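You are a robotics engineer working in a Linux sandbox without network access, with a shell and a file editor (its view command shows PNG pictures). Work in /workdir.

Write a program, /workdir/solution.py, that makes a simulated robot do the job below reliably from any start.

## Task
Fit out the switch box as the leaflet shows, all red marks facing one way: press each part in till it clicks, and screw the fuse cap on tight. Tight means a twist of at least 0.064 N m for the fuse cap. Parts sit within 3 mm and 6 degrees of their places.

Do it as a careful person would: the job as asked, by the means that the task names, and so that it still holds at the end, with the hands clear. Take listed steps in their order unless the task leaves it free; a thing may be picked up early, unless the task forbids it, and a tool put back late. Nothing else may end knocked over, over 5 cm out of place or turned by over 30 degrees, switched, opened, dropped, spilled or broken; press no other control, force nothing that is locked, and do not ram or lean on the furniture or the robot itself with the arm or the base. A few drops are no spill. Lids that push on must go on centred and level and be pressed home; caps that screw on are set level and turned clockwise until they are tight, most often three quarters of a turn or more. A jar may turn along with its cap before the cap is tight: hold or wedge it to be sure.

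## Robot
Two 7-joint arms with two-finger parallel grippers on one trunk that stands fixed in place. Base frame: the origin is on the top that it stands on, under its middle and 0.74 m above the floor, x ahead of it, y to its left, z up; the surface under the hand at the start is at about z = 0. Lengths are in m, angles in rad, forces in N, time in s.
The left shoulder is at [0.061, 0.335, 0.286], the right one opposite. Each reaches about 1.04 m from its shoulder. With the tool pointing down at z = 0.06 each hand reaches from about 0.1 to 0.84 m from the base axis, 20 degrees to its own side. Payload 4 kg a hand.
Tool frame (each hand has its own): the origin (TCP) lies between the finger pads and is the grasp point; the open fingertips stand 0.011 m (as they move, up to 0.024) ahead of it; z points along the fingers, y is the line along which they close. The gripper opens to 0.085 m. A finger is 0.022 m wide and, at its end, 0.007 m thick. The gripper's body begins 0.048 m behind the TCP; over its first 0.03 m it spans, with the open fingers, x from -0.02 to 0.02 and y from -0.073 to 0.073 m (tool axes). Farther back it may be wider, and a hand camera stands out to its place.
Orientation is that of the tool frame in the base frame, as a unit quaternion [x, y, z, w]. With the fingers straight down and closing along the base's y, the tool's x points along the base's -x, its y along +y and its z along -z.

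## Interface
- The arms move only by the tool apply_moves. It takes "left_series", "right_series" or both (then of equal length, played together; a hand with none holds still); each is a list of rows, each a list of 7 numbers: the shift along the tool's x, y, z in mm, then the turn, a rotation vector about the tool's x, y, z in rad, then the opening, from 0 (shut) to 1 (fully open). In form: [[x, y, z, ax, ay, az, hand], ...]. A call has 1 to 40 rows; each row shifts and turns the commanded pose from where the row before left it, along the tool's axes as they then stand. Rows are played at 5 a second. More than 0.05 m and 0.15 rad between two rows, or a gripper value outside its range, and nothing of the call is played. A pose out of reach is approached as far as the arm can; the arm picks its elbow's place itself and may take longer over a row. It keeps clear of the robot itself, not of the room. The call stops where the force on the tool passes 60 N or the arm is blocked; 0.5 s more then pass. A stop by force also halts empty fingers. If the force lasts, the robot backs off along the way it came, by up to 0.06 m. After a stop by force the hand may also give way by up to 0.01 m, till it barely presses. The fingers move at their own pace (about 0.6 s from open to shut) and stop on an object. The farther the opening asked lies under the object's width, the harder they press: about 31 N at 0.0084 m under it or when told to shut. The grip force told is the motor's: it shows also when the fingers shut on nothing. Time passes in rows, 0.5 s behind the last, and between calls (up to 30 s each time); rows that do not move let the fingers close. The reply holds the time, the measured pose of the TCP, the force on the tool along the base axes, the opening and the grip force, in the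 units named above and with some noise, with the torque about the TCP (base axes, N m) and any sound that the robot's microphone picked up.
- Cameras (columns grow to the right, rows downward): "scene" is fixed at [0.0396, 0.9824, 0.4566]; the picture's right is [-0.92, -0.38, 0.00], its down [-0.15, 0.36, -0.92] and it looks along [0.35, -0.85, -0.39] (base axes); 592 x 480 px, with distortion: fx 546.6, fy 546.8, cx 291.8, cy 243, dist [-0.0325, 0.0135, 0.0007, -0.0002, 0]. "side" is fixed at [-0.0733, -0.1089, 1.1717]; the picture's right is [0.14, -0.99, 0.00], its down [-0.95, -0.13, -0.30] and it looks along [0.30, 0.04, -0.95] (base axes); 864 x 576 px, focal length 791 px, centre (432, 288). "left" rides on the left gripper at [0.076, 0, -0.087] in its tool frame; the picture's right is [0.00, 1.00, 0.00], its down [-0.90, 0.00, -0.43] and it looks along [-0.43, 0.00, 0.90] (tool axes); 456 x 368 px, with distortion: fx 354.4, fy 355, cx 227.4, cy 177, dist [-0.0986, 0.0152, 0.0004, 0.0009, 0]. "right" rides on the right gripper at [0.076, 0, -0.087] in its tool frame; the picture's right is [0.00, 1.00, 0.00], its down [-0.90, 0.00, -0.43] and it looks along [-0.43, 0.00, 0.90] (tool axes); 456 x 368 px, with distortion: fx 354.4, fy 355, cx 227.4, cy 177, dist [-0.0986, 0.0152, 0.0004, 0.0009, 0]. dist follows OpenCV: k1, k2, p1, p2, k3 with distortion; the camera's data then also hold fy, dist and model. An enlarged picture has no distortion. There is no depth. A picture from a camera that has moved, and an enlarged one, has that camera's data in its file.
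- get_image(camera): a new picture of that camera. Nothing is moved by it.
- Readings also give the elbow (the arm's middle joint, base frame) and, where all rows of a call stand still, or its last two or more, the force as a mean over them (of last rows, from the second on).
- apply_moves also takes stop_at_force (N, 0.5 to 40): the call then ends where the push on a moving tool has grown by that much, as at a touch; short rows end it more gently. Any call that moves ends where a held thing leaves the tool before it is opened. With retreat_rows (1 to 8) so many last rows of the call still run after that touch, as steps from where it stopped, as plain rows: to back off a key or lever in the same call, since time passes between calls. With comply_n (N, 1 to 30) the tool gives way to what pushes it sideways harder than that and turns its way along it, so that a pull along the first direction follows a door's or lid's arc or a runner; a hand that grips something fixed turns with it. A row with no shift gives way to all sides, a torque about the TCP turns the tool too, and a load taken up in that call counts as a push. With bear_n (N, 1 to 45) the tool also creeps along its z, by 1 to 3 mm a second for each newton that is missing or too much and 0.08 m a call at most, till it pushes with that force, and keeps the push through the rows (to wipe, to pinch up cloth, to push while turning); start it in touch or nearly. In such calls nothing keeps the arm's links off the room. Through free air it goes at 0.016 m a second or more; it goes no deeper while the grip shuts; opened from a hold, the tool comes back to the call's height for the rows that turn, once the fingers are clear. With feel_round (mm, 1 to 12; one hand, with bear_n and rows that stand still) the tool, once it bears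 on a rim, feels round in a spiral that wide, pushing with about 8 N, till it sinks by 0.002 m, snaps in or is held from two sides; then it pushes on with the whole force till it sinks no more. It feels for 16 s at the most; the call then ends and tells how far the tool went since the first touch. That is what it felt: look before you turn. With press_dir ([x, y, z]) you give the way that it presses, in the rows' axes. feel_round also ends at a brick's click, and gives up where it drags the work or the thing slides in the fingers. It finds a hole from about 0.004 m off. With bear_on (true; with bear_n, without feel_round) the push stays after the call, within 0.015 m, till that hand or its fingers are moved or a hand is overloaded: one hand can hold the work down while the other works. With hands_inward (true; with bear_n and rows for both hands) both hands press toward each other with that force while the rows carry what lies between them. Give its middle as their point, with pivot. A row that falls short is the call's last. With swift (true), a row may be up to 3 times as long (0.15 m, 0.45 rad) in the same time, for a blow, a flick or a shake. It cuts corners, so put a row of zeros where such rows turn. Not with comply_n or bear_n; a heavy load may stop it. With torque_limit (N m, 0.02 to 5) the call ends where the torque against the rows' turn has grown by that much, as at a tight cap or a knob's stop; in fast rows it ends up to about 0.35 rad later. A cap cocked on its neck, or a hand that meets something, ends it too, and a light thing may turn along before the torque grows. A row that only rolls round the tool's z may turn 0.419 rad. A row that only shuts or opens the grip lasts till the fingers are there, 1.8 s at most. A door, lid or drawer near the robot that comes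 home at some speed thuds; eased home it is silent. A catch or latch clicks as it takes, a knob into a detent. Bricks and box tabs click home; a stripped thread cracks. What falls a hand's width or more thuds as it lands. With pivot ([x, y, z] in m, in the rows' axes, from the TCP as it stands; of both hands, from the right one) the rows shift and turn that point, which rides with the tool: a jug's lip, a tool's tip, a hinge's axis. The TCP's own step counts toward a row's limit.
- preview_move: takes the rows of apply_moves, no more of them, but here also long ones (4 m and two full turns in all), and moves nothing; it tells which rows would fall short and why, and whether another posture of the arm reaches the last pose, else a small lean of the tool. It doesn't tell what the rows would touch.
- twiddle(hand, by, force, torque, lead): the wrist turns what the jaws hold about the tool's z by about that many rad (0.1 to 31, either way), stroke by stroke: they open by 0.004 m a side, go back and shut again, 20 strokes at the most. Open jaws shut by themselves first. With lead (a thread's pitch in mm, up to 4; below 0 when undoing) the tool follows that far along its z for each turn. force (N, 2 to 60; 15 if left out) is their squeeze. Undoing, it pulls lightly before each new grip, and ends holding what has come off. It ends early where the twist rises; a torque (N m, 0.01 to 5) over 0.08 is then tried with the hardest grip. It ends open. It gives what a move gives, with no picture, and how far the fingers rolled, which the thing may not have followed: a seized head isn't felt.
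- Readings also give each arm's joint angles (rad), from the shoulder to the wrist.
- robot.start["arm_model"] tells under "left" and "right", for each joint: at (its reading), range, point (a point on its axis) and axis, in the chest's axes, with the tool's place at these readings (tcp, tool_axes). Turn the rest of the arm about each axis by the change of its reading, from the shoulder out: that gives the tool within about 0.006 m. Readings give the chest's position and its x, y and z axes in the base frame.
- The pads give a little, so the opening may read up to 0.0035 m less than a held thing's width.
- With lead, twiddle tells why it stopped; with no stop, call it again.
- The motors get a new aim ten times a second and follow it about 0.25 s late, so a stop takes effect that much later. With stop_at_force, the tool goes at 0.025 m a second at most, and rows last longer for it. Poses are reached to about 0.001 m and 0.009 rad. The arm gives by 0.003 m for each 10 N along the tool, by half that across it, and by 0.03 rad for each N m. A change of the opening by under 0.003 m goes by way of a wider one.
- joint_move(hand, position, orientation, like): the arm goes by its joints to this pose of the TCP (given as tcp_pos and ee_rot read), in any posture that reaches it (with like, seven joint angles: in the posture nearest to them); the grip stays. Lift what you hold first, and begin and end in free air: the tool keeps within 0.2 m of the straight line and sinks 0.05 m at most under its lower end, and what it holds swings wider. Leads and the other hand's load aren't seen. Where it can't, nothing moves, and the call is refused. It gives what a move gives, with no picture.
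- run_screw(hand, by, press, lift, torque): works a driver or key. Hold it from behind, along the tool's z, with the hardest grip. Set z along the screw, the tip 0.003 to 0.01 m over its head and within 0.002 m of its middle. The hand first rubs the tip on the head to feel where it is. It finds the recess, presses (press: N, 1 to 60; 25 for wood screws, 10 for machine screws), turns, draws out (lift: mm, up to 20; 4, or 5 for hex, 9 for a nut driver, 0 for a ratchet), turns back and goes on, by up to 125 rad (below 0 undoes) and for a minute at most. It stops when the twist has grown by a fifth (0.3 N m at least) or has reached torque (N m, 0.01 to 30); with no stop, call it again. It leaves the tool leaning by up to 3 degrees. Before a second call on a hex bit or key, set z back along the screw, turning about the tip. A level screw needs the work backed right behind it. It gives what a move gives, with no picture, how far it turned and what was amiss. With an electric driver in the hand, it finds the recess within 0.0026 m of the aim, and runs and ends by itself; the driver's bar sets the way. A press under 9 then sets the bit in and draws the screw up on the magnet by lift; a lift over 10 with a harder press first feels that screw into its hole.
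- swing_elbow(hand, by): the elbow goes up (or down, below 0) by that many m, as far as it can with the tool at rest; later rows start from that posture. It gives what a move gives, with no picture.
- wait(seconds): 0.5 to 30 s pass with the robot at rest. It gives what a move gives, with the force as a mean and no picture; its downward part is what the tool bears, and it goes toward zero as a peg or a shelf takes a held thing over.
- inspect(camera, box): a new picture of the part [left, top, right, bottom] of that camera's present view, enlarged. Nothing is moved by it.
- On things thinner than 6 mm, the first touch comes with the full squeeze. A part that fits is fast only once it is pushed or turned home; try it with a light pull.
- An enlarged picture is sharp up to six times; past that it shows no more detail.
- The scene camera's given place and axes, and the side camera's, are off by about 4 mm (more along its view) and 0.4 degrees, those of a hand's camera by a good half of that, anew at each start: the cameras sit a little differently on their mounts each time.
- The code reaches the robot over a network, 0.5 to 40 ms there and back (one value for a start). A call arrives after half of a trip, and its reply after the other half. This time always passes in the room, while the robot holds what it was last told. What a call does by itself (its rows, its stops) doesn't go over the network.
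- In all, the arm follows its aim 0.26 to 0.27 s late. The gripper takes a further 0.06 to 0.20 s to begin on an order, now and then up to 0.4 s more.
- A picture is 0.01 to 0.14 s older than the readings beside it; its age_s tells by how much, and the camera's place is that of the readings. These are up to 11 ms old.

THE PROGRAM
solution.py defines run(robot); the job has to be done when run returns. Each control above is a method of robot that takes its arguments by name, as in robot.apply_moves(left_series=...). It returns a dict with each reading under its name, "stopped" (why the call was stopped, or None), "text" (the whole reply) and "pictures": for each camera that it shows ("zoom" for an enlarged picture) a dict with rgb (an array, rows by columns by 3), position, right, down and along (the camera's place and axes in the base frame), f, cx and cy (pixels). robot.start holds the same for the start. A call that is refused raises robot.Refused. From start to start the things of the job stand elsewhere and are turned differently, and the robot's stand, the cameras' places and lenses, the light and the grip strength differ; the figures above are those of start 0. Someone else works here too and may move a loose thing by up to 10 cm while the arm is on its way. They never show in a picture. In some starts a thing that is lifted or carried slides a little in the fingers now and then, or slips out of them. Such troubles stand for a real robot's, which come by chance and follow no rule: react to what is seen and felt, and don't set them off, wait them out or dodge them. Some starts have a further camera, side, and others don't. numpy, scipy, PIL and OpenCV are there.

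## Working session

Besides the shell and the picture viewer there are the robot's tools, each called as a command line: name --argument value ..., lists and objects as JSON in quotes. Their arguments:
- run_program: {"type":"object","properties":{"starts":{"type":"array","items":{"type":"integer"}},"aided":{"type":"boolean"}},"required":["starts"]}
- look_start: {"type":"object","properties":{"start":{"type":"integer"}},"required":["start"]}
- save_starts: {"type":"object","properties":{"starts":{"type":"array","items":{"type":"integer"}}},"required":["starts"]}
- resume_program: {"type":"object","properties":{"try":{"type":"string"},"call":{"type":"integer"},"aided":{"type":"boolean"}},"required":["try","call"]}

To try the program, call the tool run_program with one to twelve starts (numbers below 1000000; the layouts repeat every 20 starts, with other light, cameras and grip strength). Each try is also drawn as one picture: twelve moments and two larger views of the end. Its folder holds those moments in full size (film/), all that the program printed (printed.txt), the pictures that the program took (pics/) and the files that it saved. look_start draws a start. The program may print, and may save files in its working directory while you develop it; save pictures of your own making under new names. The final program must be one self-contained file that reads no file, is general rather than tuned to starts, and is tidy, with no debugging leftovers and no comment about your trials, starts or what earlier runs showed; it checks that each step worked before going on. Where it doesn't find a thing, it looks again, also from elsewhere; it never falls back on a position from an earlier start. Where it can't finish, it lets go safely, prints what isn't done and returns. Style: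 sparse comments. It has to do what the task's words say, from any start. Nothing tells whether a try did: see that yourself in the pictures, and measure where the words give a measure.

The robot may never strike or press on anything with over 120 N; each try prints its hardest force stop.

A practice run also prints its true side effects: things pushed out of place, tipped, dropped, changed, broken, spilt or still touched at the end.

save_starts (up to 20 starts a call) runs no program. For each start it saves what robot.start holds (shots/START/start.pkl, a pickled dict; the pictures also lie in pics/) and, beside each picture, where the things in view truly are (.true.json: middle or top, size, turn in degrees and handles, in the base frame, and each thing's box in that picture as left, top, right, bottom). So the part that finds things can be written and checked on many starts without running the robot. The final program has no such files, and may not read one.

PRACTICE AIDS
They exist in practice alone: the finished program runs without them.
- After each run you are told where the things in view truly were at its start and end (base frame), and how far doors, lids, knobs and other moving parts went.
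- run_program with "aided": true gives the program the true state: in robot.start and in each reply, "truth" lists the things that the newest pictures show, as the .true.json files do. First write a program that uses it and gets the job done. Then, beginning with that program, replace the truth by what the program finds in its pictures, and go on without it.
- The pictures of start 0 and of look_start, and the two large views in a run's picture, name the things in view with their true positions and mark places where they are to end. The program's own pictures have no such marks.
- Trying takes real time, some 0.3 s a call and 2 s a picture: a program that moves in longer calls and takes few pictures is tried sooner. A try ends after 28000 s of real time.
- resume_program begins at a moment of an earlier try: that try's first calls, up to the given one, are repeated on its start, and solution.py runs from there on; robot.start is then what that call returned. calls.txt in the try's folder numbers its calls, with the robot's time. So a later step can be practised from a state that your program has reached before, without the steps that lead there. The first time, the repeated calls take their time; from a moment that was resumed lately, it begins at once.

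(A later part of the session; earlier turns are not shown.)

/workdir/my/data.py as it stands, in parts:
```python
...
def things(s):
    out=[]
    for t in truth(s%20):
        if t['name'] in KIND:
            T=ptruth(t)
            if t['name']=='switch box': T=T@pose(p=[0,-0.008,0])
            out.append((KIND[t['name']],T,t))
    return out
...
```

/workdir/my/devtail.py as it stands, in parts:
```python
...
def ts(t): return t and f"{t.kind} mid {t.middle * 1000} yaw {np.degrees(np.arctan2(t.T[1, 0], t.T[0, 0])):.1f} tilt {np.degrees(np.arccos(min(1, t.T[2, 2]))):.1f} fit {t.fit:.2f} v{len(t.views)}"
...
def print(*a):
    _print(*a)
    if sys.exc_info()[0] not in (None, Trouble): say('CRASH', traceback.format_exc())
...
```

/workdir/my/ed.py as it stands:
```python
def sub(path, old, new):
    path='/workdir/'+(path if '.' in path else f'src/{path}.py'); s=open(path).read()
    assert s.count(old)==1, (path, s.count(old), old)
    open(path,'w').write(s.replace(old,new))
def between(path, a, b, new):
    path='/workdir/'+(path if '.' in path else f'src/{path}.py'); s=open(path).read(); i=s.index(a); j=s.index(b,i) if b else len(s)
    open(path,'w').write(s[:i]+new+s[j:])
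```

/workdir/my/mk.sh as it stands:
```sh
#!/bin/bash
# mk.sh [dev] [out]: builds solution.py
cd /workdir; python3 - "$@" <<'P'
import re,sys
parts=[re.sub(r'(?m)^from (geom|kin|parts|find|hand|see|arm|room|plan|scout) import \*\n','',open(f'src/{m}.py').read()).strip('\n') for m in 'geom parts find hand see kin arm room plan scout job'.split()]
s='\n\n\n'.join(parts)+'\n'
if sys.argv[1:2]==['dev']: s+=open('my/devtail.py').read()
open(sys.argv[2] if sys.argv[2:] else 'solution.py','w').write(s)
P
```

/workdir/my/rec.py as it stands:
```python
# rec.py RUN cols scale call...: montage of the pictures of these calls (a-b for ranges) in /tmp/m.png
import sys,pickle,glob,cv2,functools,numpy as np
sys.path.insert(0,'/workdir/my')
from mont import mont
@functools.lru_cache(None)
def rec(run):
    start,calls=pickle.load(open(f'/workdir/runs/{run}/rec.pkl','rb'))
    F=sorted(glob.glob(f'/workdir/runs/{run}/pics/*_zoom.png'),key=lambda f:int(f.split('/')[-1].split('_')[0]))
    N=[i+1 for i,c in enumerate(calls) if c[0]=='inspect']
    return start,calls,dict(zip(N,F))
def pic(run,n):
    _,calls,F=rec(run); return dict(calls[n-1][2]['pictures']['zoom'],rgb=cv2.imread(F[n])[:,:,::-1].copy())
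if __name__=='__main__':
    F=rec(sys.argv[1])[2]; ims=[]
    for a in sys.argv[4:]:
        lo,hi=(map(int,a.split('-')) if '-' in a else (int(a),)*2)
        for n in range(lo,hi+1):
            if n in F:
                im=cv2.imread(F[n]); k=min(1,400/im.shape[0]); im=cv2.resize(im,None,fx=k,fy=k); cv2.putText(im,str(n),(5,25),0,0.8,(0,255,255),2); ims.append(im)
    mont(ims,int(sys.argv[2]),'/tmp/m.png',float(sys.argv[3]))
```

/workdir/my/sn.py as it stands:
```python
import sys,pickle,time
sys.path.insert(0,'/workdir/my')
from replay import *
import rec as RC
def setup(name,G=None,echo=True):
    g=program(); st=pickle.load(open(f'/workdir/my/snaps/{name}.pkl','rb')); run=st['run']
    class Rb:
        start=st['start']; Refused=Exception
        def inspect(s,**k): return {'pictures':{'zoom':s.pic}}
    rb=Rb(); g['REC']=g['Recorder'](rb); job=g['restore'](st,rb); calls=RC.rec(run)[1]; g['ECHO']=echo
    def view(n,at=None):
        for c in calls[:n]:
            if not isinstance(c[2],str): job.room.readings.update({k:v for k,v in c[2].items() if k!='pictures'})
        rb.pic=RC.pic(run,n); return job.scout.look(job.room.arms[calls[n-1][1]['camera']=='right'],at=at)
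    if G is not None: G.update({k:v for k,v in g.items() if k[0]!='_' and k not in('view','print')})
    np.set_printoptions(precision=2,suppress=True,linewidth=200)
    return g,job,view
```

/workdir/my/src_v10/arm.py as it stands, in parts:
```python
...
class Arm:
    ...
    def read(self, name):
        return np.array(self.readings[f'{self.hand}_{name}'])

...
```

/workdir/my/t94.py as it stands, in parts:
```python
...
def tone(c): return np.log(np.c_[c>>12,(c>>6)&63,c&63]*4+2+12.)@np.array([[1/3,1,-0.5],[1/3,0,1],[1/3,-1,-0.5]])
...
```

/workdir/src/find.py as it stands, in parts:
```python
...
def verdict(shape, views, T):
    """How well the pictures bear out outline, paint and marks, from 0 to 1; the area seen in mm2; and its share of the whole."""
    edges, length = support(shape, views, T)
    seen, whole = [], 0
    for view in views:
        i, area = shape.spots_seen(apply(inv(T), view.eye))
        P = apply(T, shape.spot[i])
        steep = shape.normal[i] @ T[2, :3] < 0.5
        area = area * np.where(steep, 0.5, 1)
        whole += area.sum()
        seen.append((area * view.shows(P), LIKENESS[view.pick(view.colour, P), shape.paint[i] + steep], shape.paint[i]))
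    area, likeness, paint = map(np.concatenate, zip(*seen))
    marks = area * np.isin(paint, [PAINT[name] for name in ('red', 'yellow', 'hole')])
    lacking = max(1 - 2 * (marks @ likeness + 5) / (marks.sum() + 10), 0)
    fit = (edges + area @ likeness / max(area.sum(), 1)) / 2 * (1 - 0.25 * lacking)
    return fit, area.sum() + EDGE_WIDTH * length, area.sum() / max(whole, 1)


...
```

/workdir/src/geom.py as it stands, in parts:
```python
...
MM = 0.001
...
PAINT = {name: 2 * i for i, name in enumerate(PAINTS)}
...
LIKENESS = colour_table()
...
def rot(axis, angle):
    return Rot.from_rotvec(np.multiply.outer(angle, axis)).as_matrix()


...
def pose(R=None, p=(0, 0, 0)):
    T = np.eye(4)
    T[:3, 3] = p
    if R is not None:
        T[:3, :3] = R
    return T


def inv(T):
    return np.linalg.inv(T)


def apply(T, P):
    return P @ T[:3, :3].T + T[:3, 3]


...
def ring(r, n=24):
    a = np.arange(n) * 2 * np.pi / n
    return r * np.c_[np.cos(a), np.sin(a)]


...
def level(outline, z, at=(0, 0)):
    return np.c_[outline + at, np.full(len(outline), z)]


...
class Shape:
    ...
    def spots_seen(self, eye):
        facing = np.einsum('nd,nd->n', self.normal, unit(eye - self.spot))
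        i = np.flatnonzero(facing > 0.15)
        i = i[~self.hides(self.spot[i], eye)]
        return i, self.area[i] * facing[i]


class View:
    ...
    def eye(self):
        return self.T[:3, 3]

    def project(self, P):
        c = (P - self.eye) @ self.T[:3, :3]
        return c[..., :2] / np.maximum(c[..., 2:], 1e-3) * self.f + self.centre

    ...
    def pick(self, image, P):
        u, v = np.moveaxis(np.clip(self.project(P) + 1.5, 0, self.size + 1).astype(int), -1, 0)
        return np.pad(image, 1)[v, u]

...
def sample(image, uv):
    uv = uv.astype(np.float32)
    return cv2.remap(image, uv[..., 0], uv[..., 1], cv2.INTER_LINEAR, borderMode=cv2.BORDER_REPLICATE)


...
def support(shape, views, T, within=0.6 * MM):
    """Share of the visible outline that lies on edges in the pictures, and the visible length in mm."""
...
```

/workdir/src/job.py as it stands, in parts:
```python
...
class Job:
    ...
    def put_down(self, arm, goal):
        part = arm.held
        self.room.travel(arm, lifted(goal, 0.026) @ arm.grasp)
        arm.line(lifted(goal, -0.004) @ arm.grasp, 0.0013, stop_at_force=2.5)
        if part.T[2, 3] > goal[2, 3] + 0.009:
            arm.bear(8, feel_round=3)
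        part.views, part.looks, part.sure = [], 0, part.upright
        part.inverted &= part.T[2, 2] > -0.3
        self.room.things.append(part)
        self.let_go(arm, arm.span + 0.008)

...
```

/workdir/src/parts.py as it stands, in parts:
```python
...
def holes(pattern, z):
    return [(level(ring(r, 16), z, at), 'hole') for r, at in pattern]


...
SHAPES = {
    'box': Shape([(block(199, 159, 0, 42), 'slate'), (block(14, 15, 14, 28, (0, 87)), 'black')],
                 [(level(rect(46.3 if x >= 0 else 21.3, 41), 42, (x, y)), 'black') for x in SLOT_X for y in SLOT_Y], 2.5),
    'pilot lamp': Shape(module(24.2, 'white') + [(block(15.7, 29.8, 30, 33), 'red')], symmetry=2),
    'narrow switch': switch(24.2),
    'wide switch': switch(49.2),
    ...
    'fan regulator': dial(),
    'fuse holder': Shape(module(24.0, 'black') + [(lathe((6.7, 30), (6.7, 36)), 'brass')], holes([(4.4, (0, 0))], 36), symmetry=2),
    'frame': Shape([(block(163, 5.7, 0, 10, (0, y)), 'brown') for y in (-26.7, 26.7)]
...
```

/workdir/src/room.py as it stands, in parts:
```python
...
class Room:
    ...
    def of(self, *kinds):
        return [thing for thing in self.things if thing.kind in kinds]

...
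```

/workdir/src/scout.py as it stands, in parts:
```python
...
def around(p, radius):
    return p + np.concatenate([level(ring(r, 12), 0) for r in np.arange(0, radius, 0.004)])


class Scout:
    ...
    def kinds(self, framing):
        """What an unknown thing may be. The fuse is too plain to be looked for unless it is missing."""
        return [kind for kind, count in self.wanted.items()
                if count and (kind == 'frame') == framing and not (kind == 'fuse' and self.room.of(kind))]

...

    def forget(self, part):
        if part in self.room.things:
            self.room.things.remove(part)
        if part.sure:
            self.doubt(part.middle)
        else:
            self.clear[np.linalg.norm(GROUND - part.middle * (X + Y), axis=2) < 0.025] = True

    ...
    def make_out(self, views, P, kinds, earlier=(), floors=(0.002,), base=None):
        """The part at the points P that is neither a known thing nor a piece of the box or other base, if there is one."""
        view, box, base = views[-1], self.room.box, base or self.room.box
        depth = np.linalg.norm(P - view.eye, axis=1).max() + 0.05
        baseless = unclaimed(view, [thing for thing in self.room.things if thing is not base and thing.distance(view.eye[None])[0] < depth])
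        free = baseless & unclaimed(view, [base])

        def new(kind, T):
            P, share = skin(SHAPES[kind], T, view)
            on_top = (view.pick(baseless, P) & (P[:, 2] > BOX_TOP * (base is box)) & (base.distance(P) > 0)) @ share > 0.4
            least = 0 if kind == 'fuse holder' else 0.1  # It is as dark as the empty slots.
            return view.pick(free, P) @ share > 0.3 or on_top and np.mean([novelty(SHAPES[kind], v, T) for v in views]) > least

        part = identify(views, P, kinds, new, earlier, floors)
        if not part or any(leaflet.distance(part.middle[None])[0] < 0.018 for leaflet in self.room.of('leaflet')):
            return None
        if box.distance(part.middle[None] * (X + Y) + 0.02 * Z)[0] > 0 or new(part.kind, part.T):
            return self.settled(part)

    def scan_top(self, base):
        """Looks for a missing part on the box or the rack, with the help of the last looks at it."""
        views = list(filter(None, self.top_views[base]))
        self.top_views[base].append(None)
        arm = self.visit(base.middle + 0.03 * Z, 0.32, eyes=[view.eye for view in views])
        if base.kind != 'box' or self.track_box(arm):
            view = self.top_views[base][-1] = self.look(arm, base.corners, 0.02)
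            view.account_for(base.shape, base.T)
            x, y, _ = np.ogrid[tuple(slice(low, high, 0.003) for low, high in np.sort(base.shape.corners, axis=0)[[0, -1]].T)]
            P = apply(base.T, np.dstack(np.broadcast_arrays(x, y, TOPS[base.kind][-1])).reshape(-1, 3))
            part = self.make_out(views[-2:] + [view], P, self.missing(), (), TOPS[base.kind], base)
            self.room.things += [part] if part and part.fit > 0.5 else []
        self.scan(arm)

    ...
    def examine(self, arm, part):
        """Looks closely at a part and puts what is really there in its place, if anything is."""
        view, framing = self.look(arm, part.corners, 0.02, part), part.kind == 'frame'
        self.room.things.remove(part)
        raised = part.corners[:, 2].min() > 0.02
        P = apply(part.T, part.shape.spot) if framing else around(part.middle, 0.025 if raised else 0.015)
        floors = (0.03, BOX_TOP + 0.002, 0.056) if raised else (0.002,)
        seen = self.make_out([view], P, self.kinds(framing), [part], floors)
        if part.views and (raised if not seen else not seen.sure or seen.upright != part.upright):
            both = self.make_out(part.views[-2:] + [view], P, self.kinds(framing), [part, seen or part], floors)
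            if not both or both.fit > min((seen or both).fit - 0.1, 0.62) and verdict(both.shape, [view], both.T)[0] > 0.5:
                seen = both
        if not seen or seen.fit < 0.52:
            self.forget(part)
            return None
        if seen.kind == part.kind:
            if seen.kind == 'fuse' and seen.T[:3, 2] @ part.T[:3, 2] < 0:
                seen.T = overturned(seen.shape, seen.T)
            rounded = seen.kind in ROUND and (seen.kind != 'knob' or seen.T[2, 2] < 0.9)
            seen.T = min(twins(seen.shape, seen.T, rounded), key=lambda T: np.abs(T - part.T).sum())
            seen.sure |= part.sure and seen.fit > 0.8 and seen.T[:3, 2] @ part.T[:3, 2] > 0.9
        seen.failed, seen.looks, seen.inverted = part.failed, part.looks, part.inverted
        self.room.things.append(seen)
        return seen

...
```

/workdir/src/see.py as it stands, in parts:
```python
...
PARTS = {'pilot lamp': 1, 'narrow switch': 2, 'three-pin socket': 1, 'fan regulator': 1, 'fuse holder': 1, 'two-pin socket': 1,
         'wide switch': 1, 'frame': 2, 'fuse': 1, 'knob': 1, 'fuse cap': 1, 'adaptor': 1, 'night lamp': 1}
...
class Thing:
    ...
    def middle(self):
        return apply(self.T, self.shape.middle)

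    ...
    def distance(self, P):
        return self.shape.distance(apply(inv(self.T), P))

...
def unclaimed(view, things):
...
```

View /tmp/m.png

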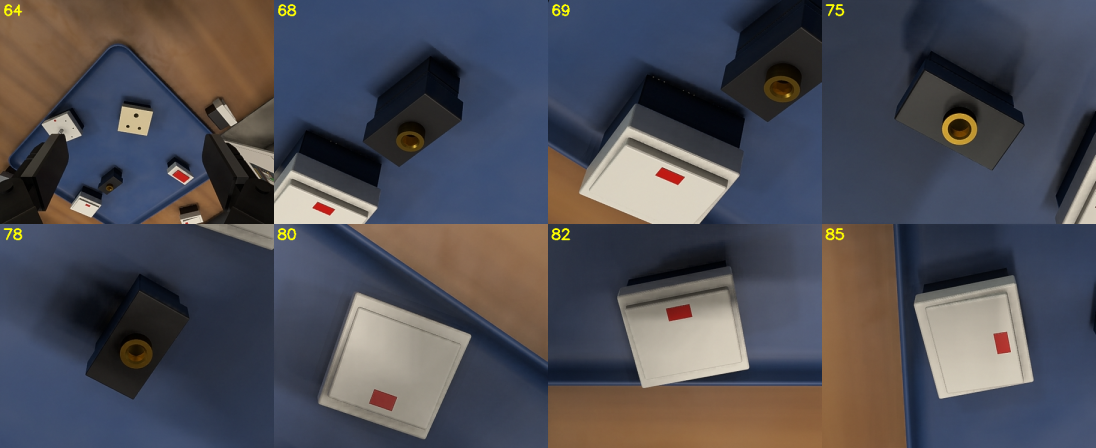

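```bash
cd /workdir/my; export OMP_NUM_THREADS=1 OPENBLAS_NUM_THREADS=1; cat > t98.py <<'E'
from sn import *
g,job,view=setup('037_start115_81',globals(),False)
room,sc=job.room,job.scout
for t in room.of(*PARTS): print(ts(t),t.sure)
T=pose(rot(Z,np.radians(-78.4+90*0)),[0.247,0.270,0.004])
def detail(kind,T,v):
    sh=SHAPES[kind]; e=support(sh,[v],T)[0]; return 'edges %.2f verdict %s'%(e,np.array(verdict(sh,[v],T)))
ph=[t for t in room.of('wide switch','fan regulator') if abs(t.middle[0]-0.25)<0.03]
for t in ph: room.things.remove(t)
for n in (69,80,82,85):
    v=view(n)
    r=sc.make_out([v],around(np.array([0.247,0.27,0.02]),0.015),sc.kinds(False)); print(n,ts(r),detail(r.kind,r.T,v))
fh=room.of('fuse holder')[0]; room.things.remove(fh)
for n in (68,75,78,94):
    v=view(n)
    r=sc.make_out([v],around(fh.middle,0.015),sc.kinds(False)); print(n,ts(r),detail(r.kind,r.T,v))
    i,area=r.shape.spots_seen(apply(inv(r.T),v.eye)); P=apply(r.T,r.shape.spot[i]); steep=r.shape.normal[i]@r.T[2,:3]<0.5; p=r.shape.paint[i]+steep
    L=LIKENESS[v.pick(v.colour,P),p]
    for k in np.unique(p): print('    ',k,[a for a,b in PAINT.items() if b in(k,k-1)],'area %.0f like %.2f'%(area[p==k].sum(),area[p==k]@L[p==k]/area[p==k].sum()),np.median(sample(v.rgb,v.project(P[p==k])[None])[0],axis=0))
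E
python3 t98.py; sed -n 1,110p ../src/geom.py
```

```text
knob mid [ 305.47 -440.11   12.25] yaw -64.6 tilt 0.0 fit 0.89 v0 True
fuse mid [ 256.75 -397.82   19.85] yaw -89.4 tilt 0.0 fit 0.88 v0 True
frame mid [ 366.15 -292.13   15.99] yaw -89.6 tilt 0.0 fit 0.84 v0 True
frame mid [ 451.4  -292.     15.98] yaw -89.6 tilt 0.0 fit 0.82 v0 True
fuse cap mid [ 551.89 -295.25   10.  ] yaw 23.3 tilt 0.0 fit 0.87 v0 True
two-pin socket mid [179.35 407.13  14.99] yaw 18.1 tilt 0.0 fit 0.95 v0 True
three-pin socket mid [458.89 339.26  19.  ] yaw -56.1 tilt 0.0 fit 0.93 v0 True
pilot lamp mid [437.73 199.49  20.5 ] yaw 5.9 tilt 0.0 fit 0.84 v0 True
wide switch mid [256.71 276.97  25.  ] yaw -79.7 tilt 11.5 fit 0.47 v0 False
narrow switch mid [562.74 237.26  12.03] yaw 1.0 tilt 84.2 fit 0.73 v0 True
fuse holder mid [325.73 273.78  21.97] yaw 89.0 tilt 0.0 fit 0.59 v0 False
fan regulator mid [240.89 268.82  24.49] yaw -78.4 tilt 0.0 fit 0.62 v0 False
69 fan regulator mid [249.4  271.15  27.56] yaw -72.9 tilt 6.1 fit 0.46 v1 edges 0.95 verdict [   0.8  1249.58    0.23]
80 wide switch mid [246.69 269.99  20.97] yaw -78.4 tilt 0.0 fit 0.96 v1 edges 0.96 verdict [   0.96 4614.65    1.  ]
82 wide switch mid [246.71 269.99  20.96] yaw -78.5 tilt 0.0 fit 0.93 v1 edges 0.94 verdict [   0.93 4832.29    1.  ]
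85 wide switch mid [246.9  269.97  20.97] yaw -78.4 tilt 0.0 fit 0.95 v1 edges 0.97 verdict [   0.95 4800.54    1.  ]
68 fuse holder mid [326.03 274.64  22.  ] yaw 89.2 tilt 0.0 fit 0.63 v1 edges 0.95 verdict [   0.63 3076.67    1.  ]
     14 ['black'] area 577 like 0.88 [41.07 41.91 42.98]
     15 ['black'] area 749 like 0.58 [11.39 16.97 28.27]
     16 ['hole'] area 134 like 0.00 [58.69 32.68  0.72]
     24 ['brass'] area 60 like 0.90 [82.64 66.07 21.03]
     25 ['brass'] area 57 like 0.85 [16.89 11.95  2.78]
75 fuse holder mid [325.64 273.68  22.  ] yaw 89.1 tilt 0.0 fit 0.65 v1 edges 0.99 verdict [   0.65 3115.51    1.  ]
     14 ['black'] area 834 like 0.89 [67.83 69.86 71.07]
     15 ['black'] area 335 like 0.55 [ 7.83 13.54 25.27]
     16 ['hole'] area 179 like 0.00 [55.89 35.45  2.66]
     24 ['brass'] area 80 like 0.93 [200.77 165.22  56.08]
     25 ['brass'] area 28 like 0.45 [6.08 4.76 3.84]
78 fuse holder mid [325.99 273.68  22.  ] yaw 89.1 tilt 0.0 fit 0.66 v1 edges 0.97 verdict [   0.66 3062.58    1.  ]
     14 ['black'] area 823 like 0.84 [30.7  30.35 29.83]
     15 ['black'] area 283 like 0.57 [ 9.68 15.69 27.46]
     16 ['hole'] area 179 like 0.06 [46.81 29.3   2.09]
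     24 ['brass'] area 81 like 0.89 [76.67 56.95 12.59]
     25 ['brass'] area 30 like 0.38 [6.27 3.48 1.4 ]
94 fuse holder mid [325.72 273.81  22.  ] yaw 89.2 tilt 0.0 fit 0.66 v1 edges 0.99 verdict [   0.66 3071.78    1.  ]
     14 ['black'] area 800 like 0.88 [47.91 47.92 48.98]
     15 ['black'] area 310 like 0.73 [10.97 16.37 26.66]
     16 ['hole'] area 179 like 0.00 [41.22 27.04  2.98]
     24 ['brass'] area 81 like 0.92 [129.16  96.62  30.91]
     25 ['brass'] area 28 like 0.71 [13.22  7.87  3.06]
import collections
import contextlib
import functools
import itertools

import cv2
import numpy as np
from scipy.sparse.csgraph import dijkstra
from scipy.spatial import ConvexHull, cKDTree
from scipy.spatial.transform import Rotation as Rot

MM = 0.001
X, Y, Z = np.eye(3)

# Mean and spread of log brightness, log red/blue and log green/magenta on faces that look up.
PAINTS = {
    'wood': (4.58, 0.51, 0.012, 0.45, 0.11, 0.025),
    'blue': (4.45, -0.55, -0.06, 0.45, 0.14, 0.025),
    'white': (5.3, 0.03, 0.01, 0.22, 0.06, 0.025),
    'cream': (5.25, 0.24, 0.07, 0.22, 0.06, 0.025),
    'grey': (4.93, -0.05, -0.01, 0.24, 0.06, 0.025),
    'lead': (4.68, -0.05, -0.01, 0.3, 0.06, 0.025),
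    'steel': (4.9, -0.01, 0, 0.4, 0.09, 0.025),
    'black': (3.8, -0.02, -0.01, 0.5, 0.16, 0.03),
    'hole': (3.6, 0.1, 0.03, 0.4, 0.35, 0.08),
    'red': (4.55, 1.0, -0.47, 0.35, 0.42, 0.15),
    'green': (4.5, -0.2, 0.72, 0.35, 0.15, 0.2),
    'yellow': (4.68, 1.22, 0.46, 0.3, 0.25, 0.12),
    'brass': (4.55, 0.92, 0.27, 0.6, 0.3, 0.1),
    'brown': (4.3, 0.58, -0.05, 0.36, 0.2, 0.025),
    'slate': (4.57, -0.17, 0.01, 0.27, 0.08, 0.02),
    'unknown': (0, 0, 0, 0.1, 0.1, 0.1),
}
# The colours of the table and of the box's top, by which the cameras are balanced, first roughly and then finely.
WOOD_COLOUR, BOX_COLOUR = (133, 98, 68), (81, 90, 98)
PAINT = {name: 2 * i for i, name in enumerate(PAINTS)}
# How much it counts that a light paint shows darker than it is, as in the hand's shadow.
SHADE = 0.65


def colour_table():
    """For each colour, how surely it is each paint, on a flat and on a steep face, and not the table or a tray."""
    rgb = np.indices((64,) * 3, np.float32).reshape(3, -1).T * 4 + 2
    tone = np.log(rgb + 12) @ np.float32([[1 / 3, 1, -0.5], [1 / 3, 0, 1], [1 / 3, -1, -0.5]])
    table = np.empty((len(rgb), 2 * len(PAINTS)), np.float32)
    for k, (model, steep) in enumerate(itertools.product(np.float32(list(PAINTS.values())), (0, 1))):
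        mean, spread = model[:3] * (1 - steep * np.float32([0.14, 0.3, 0.3])), np.hypot(model[3:], steep * np.float32([0.25, 0.3, 0.04]))
        off = (tone - mean) / spread
        off[:, 0] *= np.where((off[:, 0] < 0) & (mean[0] > 4.5) & (k > 3), SHADE, 1)
        table[:, k] = np.exp(-0.5 * np.square(off).sum(1))
    ground = table[:, PAINT['wood']] + table[:, PAINT['blue']]
    for k, near in enumerate(table.T):
        near /= near + 0.03 + ground * (k > 3)
    return table


LIKENESS = colour_table()
PAINT_BYTES, NEUTRAL = np.uint8(255 * LIKENESS), 89


def unit(v):
    return v / (np.linalg.norm(v, axis=-1, keepdims=True) + 1e-12)


def rot(axis, angle):
    return Rot.from_rotvec(np.multiply.outer(angle, axis)).as_matrix()


def rotvec(R):
    return Rot.from_matrix(R).as_rotvec()


def pose(R=None, p=(0, 0, 0)):
    T = np.eye(4)
    T[:3, 3] = p
    if R is not None:
        T[:3, :3] = R
    return T


def inv(T):
    return np.linalg.inv(T)


def apply(T, P):
    return P @ T[:3, :3].T + T[:3, 3]


def shifted(T, d):
    return pose(T[:3, :3], T[:3, 3] + d)


def ring(r, n=24):
    a = np.arange(n) * 2 * np.pi / n
    return r * np.c_[np.cos(a), np.sin(a)]


def rect(w, l):
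    return np.array([[w, l], [-w, l], [-w, -l], [w, -l]]) / 2


def level(outline, z, at=(0, 0)):
    return np.c_[outline + at, np.full(len(outline), z)]


def block(w, l, z0, z1, at=(0, 0), r=0):
    if not r:
        return np.r_[level(rect(w, l), z0, at), level(rect(w, l), z1, at)]
    ball = np.concatenate([level(ring(r * np.cos(a), 12), r * np.sin(a)) for a in np.radians(np.arange(-90, 91, 30))])
    return (block(w - 2 * r, l - 2 * r, z0 + r, z1 - r, at)[:, None] + ball).reshape(-1, 3)
```

```bash
cd /workdir/my; export OMP_NUM_THREADS=1 OPENBLAS_NUM_THREADS=1; ls -la /tmp/close_* | head; cat t93.py t94.py
```

```text
-rw-r--r-- 1 agent agent 2756609 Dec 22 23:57 /tmp/close_0.pkl
-rw-r--r-- 1 agent agent 2614857 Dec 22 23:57 /tmp/close_1.pkl
# close pictures of upright parts at their true first places -> /tmp/close_K.pkl
from replay import *
import rec as RC, re, json
g=program(); globals().update({k:v for k,v in g.items() if k[0]!='_' and k!='print'})
def truth(lay):
    D={}
    for f in glob.glob(f'/workdir/shots/{lay}/pics/*.true.json'):
        for x in json.load(open(f))['things']: D[x['name'],tuple(x['centre'])]=x
    return [(KIND.get(x['name'],x['name'].replace(' module','')),x) for x in D.values()]
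out=[]
for f in sorted(glob.glob('surveys/03[5-7]*.pkl'))[int(sys.argv[1])::2]:
    s=pickle.load(open(f,'rb')); run=f[8:-4]; tr=[(k,x) for k,x in truth(int(run[9:])%20) if k in PARTS and x['tilt']==0]
    M={h:pose(rot(np.radians(b),1.0),a*MM) for h,(a,b) in s['mount'].items()}; calls=RC.rec(run)[1]; done=set(); count=collections.Counter()
    for l in open(f'/workdir/runs/{run}/log.txt'):
        m=re.match(r' *(\d+) +\S+ see (.*) mid \[(.*?)\] yaw (\S+) tilt (\S+) fit (\S+) v1',l)
        if not m or float(m[5])>0: continue
        n,p=int(m[1]),np.array(m[3].split(),float)*MM
        for k,x in tr:
            if np.linalg.norm(p-x['centre'])<(0.004 if k==m[2] else 0.012) and (n,k) not in done and calls[n-1][0]=='inspect' and count[k]<4:
                done.add((n,k)); count[k]+=1; h=calls[n-1][1]['camera']; pic=RC.pic(run,n); v=View(pic,M[h],s['gain'][h]); sh=SHAPES[k]
                R=rot(Z,np.radians(x['yaw'])); T=refine(sh,[v],pose(R,x['centre']-R@sh.middle),LEVEL,FINE)
                r=[c[2] for c in calls[:n] if not isinstance(c[2],str) and h+'_tcp_pos' in c[2]][-1]; Tt=pose(Rot.from_quat(r[h+'_ee_rot']).as_matrix(),r[h+'_tcp_pos'])
                v.blockers=[(gripper(r[h+'_finger_gap'],False),Tt,0.001)]
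                i,area=sh.spots_seen(apply(inv(T),v.eye)); P=apply(T,sh.spot[i]); ok=v.shows(P); steep=sh.normal[i]@T[2,:3]<0.5
                out.append(dict(run=run,n=n,kind=k,said=m[2],fit=float(m[6]),edges=support(sh,[v],T)[0],area=(area*np.where(steep,0.5,1))[ok],paint=sh.paint[i][ok],steep=steep[ok],colour=v.pick(v.colour,P)[ok]))
    RC.rec.cache_clear()
pickle.dump(out,open(f'/tmp/close_{sys.argv[1]}.pkl','wb')); print(len(out))
from replay import *
g=program(); globals().update({k:v for k,v in g.items() if k[0]!='_' and k!='print'})
np.set_printoptions(precision=2,suppress=True,linewidth=200)
D=sum((pickle.load(open(f'/tmp/close_{k}.pkl','rb')) for k in (0,1)),[])
def tone(c): return np.log(np.c_[c>>12,(c>>6)&63,c&63]*4+2+12.)@np.array([[1/3,1,-0.5],[1/3,0,1],[1/3,-1,-0.5]])
names=list(PAINTS)
for kind in PARTS:
    L=[d for d in D if d['kind']==kind and d['area'].sum()>0]
    like=np.array([d['area']@LIKENESS[d['colour'],d['paint']+d['steep']]/d['area'].sum() for d in L]); e=np.array([d['edges'] for d in L])
    print(f'{kind:17s}',len(L),'edges',np.percentile(e,[2,10,50]),'paint',np.percentile(like,[2,10,50]))
if sys.argv[1:]:
  for name in names:
    for kinds,steep in ((PARTS,0),(PARTS,1))+(((('fuse holder',),0),) if name=='black' else ()):
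        t=[np.median(tone(d['colour'][k]),0) for d in D if d['kind'] in kinds for k in [(d['paint']==PAINT[name])&(d['steep']==steep)] if k.sum()>5]
        if len(t)>10: print(name,'steep' if steep else 'flat',len(t),*np.percentile(t,[1,10,50,90,99],axis=0).T)
```

```bash
cd /workdir/my; export OMP_NUM_THREADS=1 OPENBLAS_NUM_THREADS=1; python3 t94.py; cat > t99.py <<'E'
exec(open('t94.py').read().split('for kind in PARTS')[0])
for kind,name in (('fuse holder','hole'),('three-pin socket','hole'),('two-pin socket','hole'),('adaptor','hole'),('fuse holder','brass'),('fuse cap','yellow'),('knob','red'),('narrow switch','red'),('fan regulator','red')):
    L=[(d,k) for d in D if d['kind']==kind for k in [(d['paint']==PAINT[name])&(d['steep']==0)] if k.sum()>1]
    t=np.concatenate([tone(d['colour'][k]) for d,k in L]); like=[LIKENESS[d['colour'][k],PAINT[name]].mean() for d,k in L]
    print(kind,name,len(L),*np.percentile(t,[2,10,50,90,98],axis=0).T,'like',np.percentile(like,[5,25,50]))
E
python3 t99.py
```

```text
pilot lamp        68 edges [0.35 0.91 0.96] paint [0.35 0.72 0.85]
narrow switch     115 edges [0.83 0.88 0.95] paint [0.76 0.83 0.89]
three-pin socket  64 edges [0.87 0.9  0.99] paint [0.75 0.85 0.9 ]
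fan regulator     64 edges [0.89 0.95 0.99] paint [0.88 0.9  0.94]
fuse holder       83 edges [0.91 0.94 0.98] paint [0.68 0.7  0.75]
two-pin socket    67 edges [0.8  0.92 0.99] paint [0.84 0.89 0.93]
wide switch       69 edges [0.66 0.88 0.94] paint [0.8  0.85 0.92]
frame             115 edges [0.62 0.67 0.75] paint [0.62 0.65 0.7 ]
fuse              64 edges [0.61 0.66 0.73] paint [0.56 0.58 0.71]
knob              70 edges [0.79 0.89 0.96] paint [0.81 0.84 0.88]
fuse cap          70 edges [0.66 0.9  0.96] paint [0.69 0.72 0.78]
adaptor           60 edges [0.65 0.76 0.88] paint [0.69 0.8  0.89]
night lamp        47 edges [0.67 0.81 0.85] paint [0.54 0.61 0.79]
fuse holder hole 83 [2.64 2.72 3.18 3.76 3.94] [0.   0.2  0.89 1.72 2.09] [-0.13 -0.06  0.17  0.42  0.58] like [0.01 0.15 0.27]
three-pin socket hole 64 [3.14 3.81 4.21 4.47 4.59] [0.24 0.35 0.44 0.51 0.54] [0.02 0.09 0.12 0.16 0.18] like [0.52 0.64 0.71]
two-pin socket hole 66 [2.89 3.4  3.77 4.08 4.21] [-0.17 -0.13 -0.08  0.    0.  ] [-0.07 -0.05  0.    0.05  0.07] like [0.87 0.93 0.95]
adaptor hole 60 [3.26 3.4  3.91 4.32 4.62] [-0.13 -0.08  0.    0.    0.08] [-0.08 -0.05  0.    0.    0.06] like [0.76 0.91 0.95]
fuse holder brass 83 [3.82 4.05 4.58 5.02 5.27] [0.44 0.78 1.1  1.25 1.33] [0.11 0.21 0.32 0.38 0.42] like [0.86 0.92 0.94]
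fuse cap yellow 70 [4.11 4.44 4.8  4.98 5.11] [1.06 1.12 1.25 1.4  1.48] [0.36 0.39 0.46 0.53 0.57] like [0.92 0.95 0.96]
knob red 70 [3.8  3.94 4.26 4.91 5.01] [0.46 0.6  1.28 1.51 1.69] [-0.75 -0.7  -0.59 -0.29 -0.24] like [0.65 0.81 0.9 ]
narrow switch red 113 [3.76 4.1  4.39 4.93 5.13] [0.4  0.61 1.14 1.63 1.7 ] [-0.75 -0.71 -0.53 -0.29 -0.19] like [0.59 0.79 0.91]
fan regulator red 64 [3.95 4.36 4.62 5.03 5.13] [0.45 0.57 0.95 1.37 1.61] [-0.72 -0.63 -0.45 -0.26 -0.19] like [0.62 0.85 0.95]
```

```bash
cd /workdir/my; export OMP_NUM_THREADS=1 OPENBLAS_NUM_THREADS=1; python3 - <<'E'
from ed import *
sub('geom', """    'brown': (4.3,""", """    'bore': (3.25, 0.95, 0.17, 0.4, 0.55, 0.17),
    'brown': (4.3,""")
sub('parts', """holes([(4.4, (0, 0))], 36), symmetry=2)""", """[(level(ring(4.4, 16), 36), 'bore')], symmetry=2)""")
sub('find', """    area, likeness, paint = map(np.concatenate, zip(*seen))
    marks = area * np.isin(paint, [PAINT[name] for name in ('red', 'yellow', 'hole')])
""", """    area, colour, paint = map(np.concatenate, zip(*seen))
    likeness = LIKENESS[colour, paint]
    marks = area * np.isin(paint, [PAINT[name] + steep for name in ('red', 'yellow', 'hole') for steep in (0, 1)] + [PAINT['brass']])
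""")
sub('find', """LIKENESS[view.pick(view.colour, P), shape.paint[i] + steep], shape.paint[i]))""", """view.pick(view.colour, P), shape.paint[i] + steep))""")
sub('scout', """        baseless = unclaimed(view, [thing for thing in self.room.things if thing is not base and thing.distance(view.eye[None])[0] < depth])
""", """        known = [thing for thing in self.room.things if thing.solid and thing.distance(view.eye[None])[0] < depth]
        baseless = unclaimed(view, [thing for thing in known if thing is not base])
""")
sub('scout', """    def forget(self, part):
""", """    def admit(self, part):
        \"\"\"Adds a part, in place of any poorer guess at what lies there.\"\"\"
        self.room.things = [thing for thing in self.room.things if thing.sure or thing.fit > part.fit
                            or (part.distance(apply(thing.T, thing.shape.cloud)) < MM).mean() < 0.15] + [part]

    def forget(self, part):
""")
sub('scout', """            self.room.things += [part] if part and part.fit > 0.5 else []
""", """            if part and part.fit > 0.5:
                self.admit(part)
""")
sub('scout', """                    room.things.append(part)
                    P = P[""", """                    self.admit(part)
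                    P = P[""")
sub('scout', """        self.room.things.append(seen)
""", """        self.admit(seen)
""")
E
python3 - <<'E'
s=open('t98.py').read()
s=s.replace("for t in room.of(*PARTS): print(ts(t),t.sure)\n","").replace("for t in ph: room.things.remove(t)","room.things.remove([t for t in ph if t.kind=='fan regulator'][0])").replace("    for k in np.unique(p): print","    for k in (): print")
open('t98.py','w').write(s)
E
python3 t98.py
```

```text
69 fan regulator mid [249.4  271.15  27.56] yaw -72.9 tilt 6.1 fit 0.46 v1 edges 0.95 verdict [   0.8  1249.58    0.23]
80 wide switch mid [246.69 269.99  20.97] yaw -78.4 tilt 0.0 fit 0.96 v1 edges 0.96 verdict [   0.96 4614.65    1.  ]
82 wide switch mid [246.71 269.99  20.96] yaw -78.5 tilt 0.0 fit 0.93 v1 edges 0.94 verdict [   0.93 4832.29    1.  ]
85 wide switch mid [246.9  269.97  20.97] yaw -78.4 tilt 0.0 fit 0.95 v1 edges 0.97 verdict [   0.95 4800.54    1.  ]
68 fuse holder mid [326.03 274.64  22.  ] yaw 89.2 tilt 0.0 fit 0.86 v1 edges 0.95 verdict [   0.86 3076.67    1.  ]
75 fuse holder mid [325.64 273.69  22.  ] yaw 89.1 tilt 0.0 fit 0.90 v1 edges 0.99 verdict [   0.9  3115.51    1.  ]
78 fuse holder mid [325.99 273.68  22.  ] yaw 89.0 tilt 0.0 fit 0.88 v1 edges 0.97 verdict [   0.88 3062.59    1.  ]
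94 fuse holder mid [325.72 273.81  22.  ] yaw 89.2 tilt 0.0 fit 0.92 v1 edges 0.99 verdict [   0.92 3071.78    1.  ]
```

```bash
cd /workdir/my; export OMP_NUM_THREADS=1 OPENBLAS_NUM_THREADS=1; python3 - <<'E'
from ed import *
between('scout', "    def admit(self, part):", "    def forget(self, part):", '''    def admit(self, part):
        """Adds a part; of several guesses at what lies in one place, the best is kept."""
        things = self.room.things
        rivals = [thing for thing in things if not thing.sure and (part.distance(apply(thing.T, thing.shape.cloud)) < MM).mean() > 0.15]
        things[:] = [thing for thing in things if thing not in rivals] + [max([part] + rivals, key=lambda thing: thing.sure + thing.fit)]

''')
E
grep -n "room.things = \|things\[:\]" ../src/*.py | cut -c1-140; sed -n 312,345p ../runs/037_start115/log.txt | cut -c1-200; cat ../runs/037_start115/printed.txt | tail -5
```

```text
../src/scout.py:104:        room.things = room.of('trunk', 'arm base')
../src/scout.py:214:        things[:] = [thing for thing in things if thing not in rivals] + [max([part] + rivals, key=lambda thing: thing.s
../src/scout.py:358:            room.things = [thing for thing in room.things if thing.sure]
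../src/scout.py:368:                self.room.things = [thing for thing in self.room.things if thing.sure]
 391  747.4 plan STAGE left cost 4.0 lean 75 goal [384.1  84.1   3.4]
 394  749.6 see narrow switch mid [563.9 330.9  12.1] yaw 9.6 tilt 85.6 fit 0.92 v1 
 394  749.6 see narrow switch mid [563.3 330.7  11. ] yaw 3.9 tilt 85.5 fit 0.92 v3 SURE
 394  749.6 examined narrow switch -> [-0.2 -0.2 -1.8] [-0.6  3.6 -1.5]
 398  756.4    apply l {'stop_at_force': 5} [579.9 329.6  73.3] F [-0.5, 1.5, 2.0] gap 0.0668 stopped in row 3 (left hand): the force on the tool changed by as much as was asked; the commanded pose no
 399  757.2 TROUBLE the fingers did not get round the narrow switch
 400  758.7 == narrow switch
 400  758.7 plan direct None
 400  758.7 plan STAGE left cost 5.2 lean 75 goal [384.1  84.1   3.4]
 404  761.7 see narrow switch mid [564.  330.8  12.3] yaw 15.6 tilt 85.9 fit 0.92 v1 
 404  761.7 see narrow switch mid [563.1 330.7  10.6] yaw 9.2 tilt 85.3 fit 0.92 v3 SURE
 404  761.7 examined narrow switch -> [ 0.5  0.1 -0.3] [ 0.3 -0.2  0.4]
 408  768.5    apply l {'stop_at_force': 5} [581.  332.8  73.8] F [-2.9, 1.3, 3.0] gap 0.0647 stopped in row 3 (left hand): the force on the tool changed by as much as was asked; the commanded pose no
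 409  769.2 TROUBLE the fingers did not get round the narrow switch
 410  770.3 == narrow switch
 410  770.3 plan direct None
 410  770.3 plan STAGE left cost 6.1 lean 75 goal [384.1  84.1   3.4]
 414  773.2 see narrow switch mid [564.3 330.7  12.2] yaw 13.7 tilt 84.9 fit 0.94 v1 
 414  773.2 see narrow switch mid [562.8 330.5  10. ] yaw 5.2 tilt 85.5 fit 0.93 v3 SURE
 414  773.2 examined narrow switch -> [ 0.5 -0.2 -0.3] [-0.3  0.2 -0.3]
 418  780.0    apply l {'stop_at_force': 5} [581.3 332.5  74.4] F [-2.4, 0.6, 1.5] gap 0.065 stopped in row 2 (left hand): the force on the tool changed by as much as was asked; the commanded pose now
 419  780.8 TROUBLE the fingers did not get round the narrow switch
 420  781.7 == narrow switch
 420  781.7 plan direct None
 420  781.7 plan STAGE left cost 7.3 lean 75 goal [384.1  84.1   3.4]
 424  784.7 see narrow switch mid [564.1 331.1  12.2] yaw 14.1 tilt 85.8 fit 0.92 v1 
 424  784.7 see narrow switch mid [562.3 330.5   9. ] yaw 3.4 tilt 85.2 fit 0.94 v3 SURE
 424  784.7 examined narrow switch -> [ 1.  -0.1 -0.6] [-0.1 -0.2 -0.2]
 428  791.4    apply l {'stop_at_force': 5} [580.7 333.2  73.7] F [-1.9, 0.5, 1.4] gap 0.065 stopped in row 2 (left hand): the force on the tool changed by as much as was asked; the commanded pose now
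 429  792.2 TROUBLE the fingers did not get round the narrow switch
 430  793.1 == narrow switch
 430  793.1 plan direct None
 430  793.1 plan STAGE left cost 8.6 lean 75 goal [384.1  84.1   3.4]
 434  796.1 see narrow switch mid [564.1 331.   12.3] yaw 17.0 tilt 85.3 fit 0.94 v1 
Trying again: the fingers did not get round the narrow switch.
Trying again: the fingers did not get round the narrow switch.
Stopped: too many tries.
Not done: narrow switch, two-pin socket, wide switch, frame, frame, fuse, knob, fuse cap, adaptor, night lamp, tightening the fuse cap.
 571  956.8 end cpu 234 rss 582 /workdir/runs/037_start115
```

```bash
cd /workdir; my/mk.sh dev; python3 -c "import ast;ast.parse(open('solution.py').read())"; rm -rf my/src_v11; cp -r src my/src_v11
```

```text
(no output)
```

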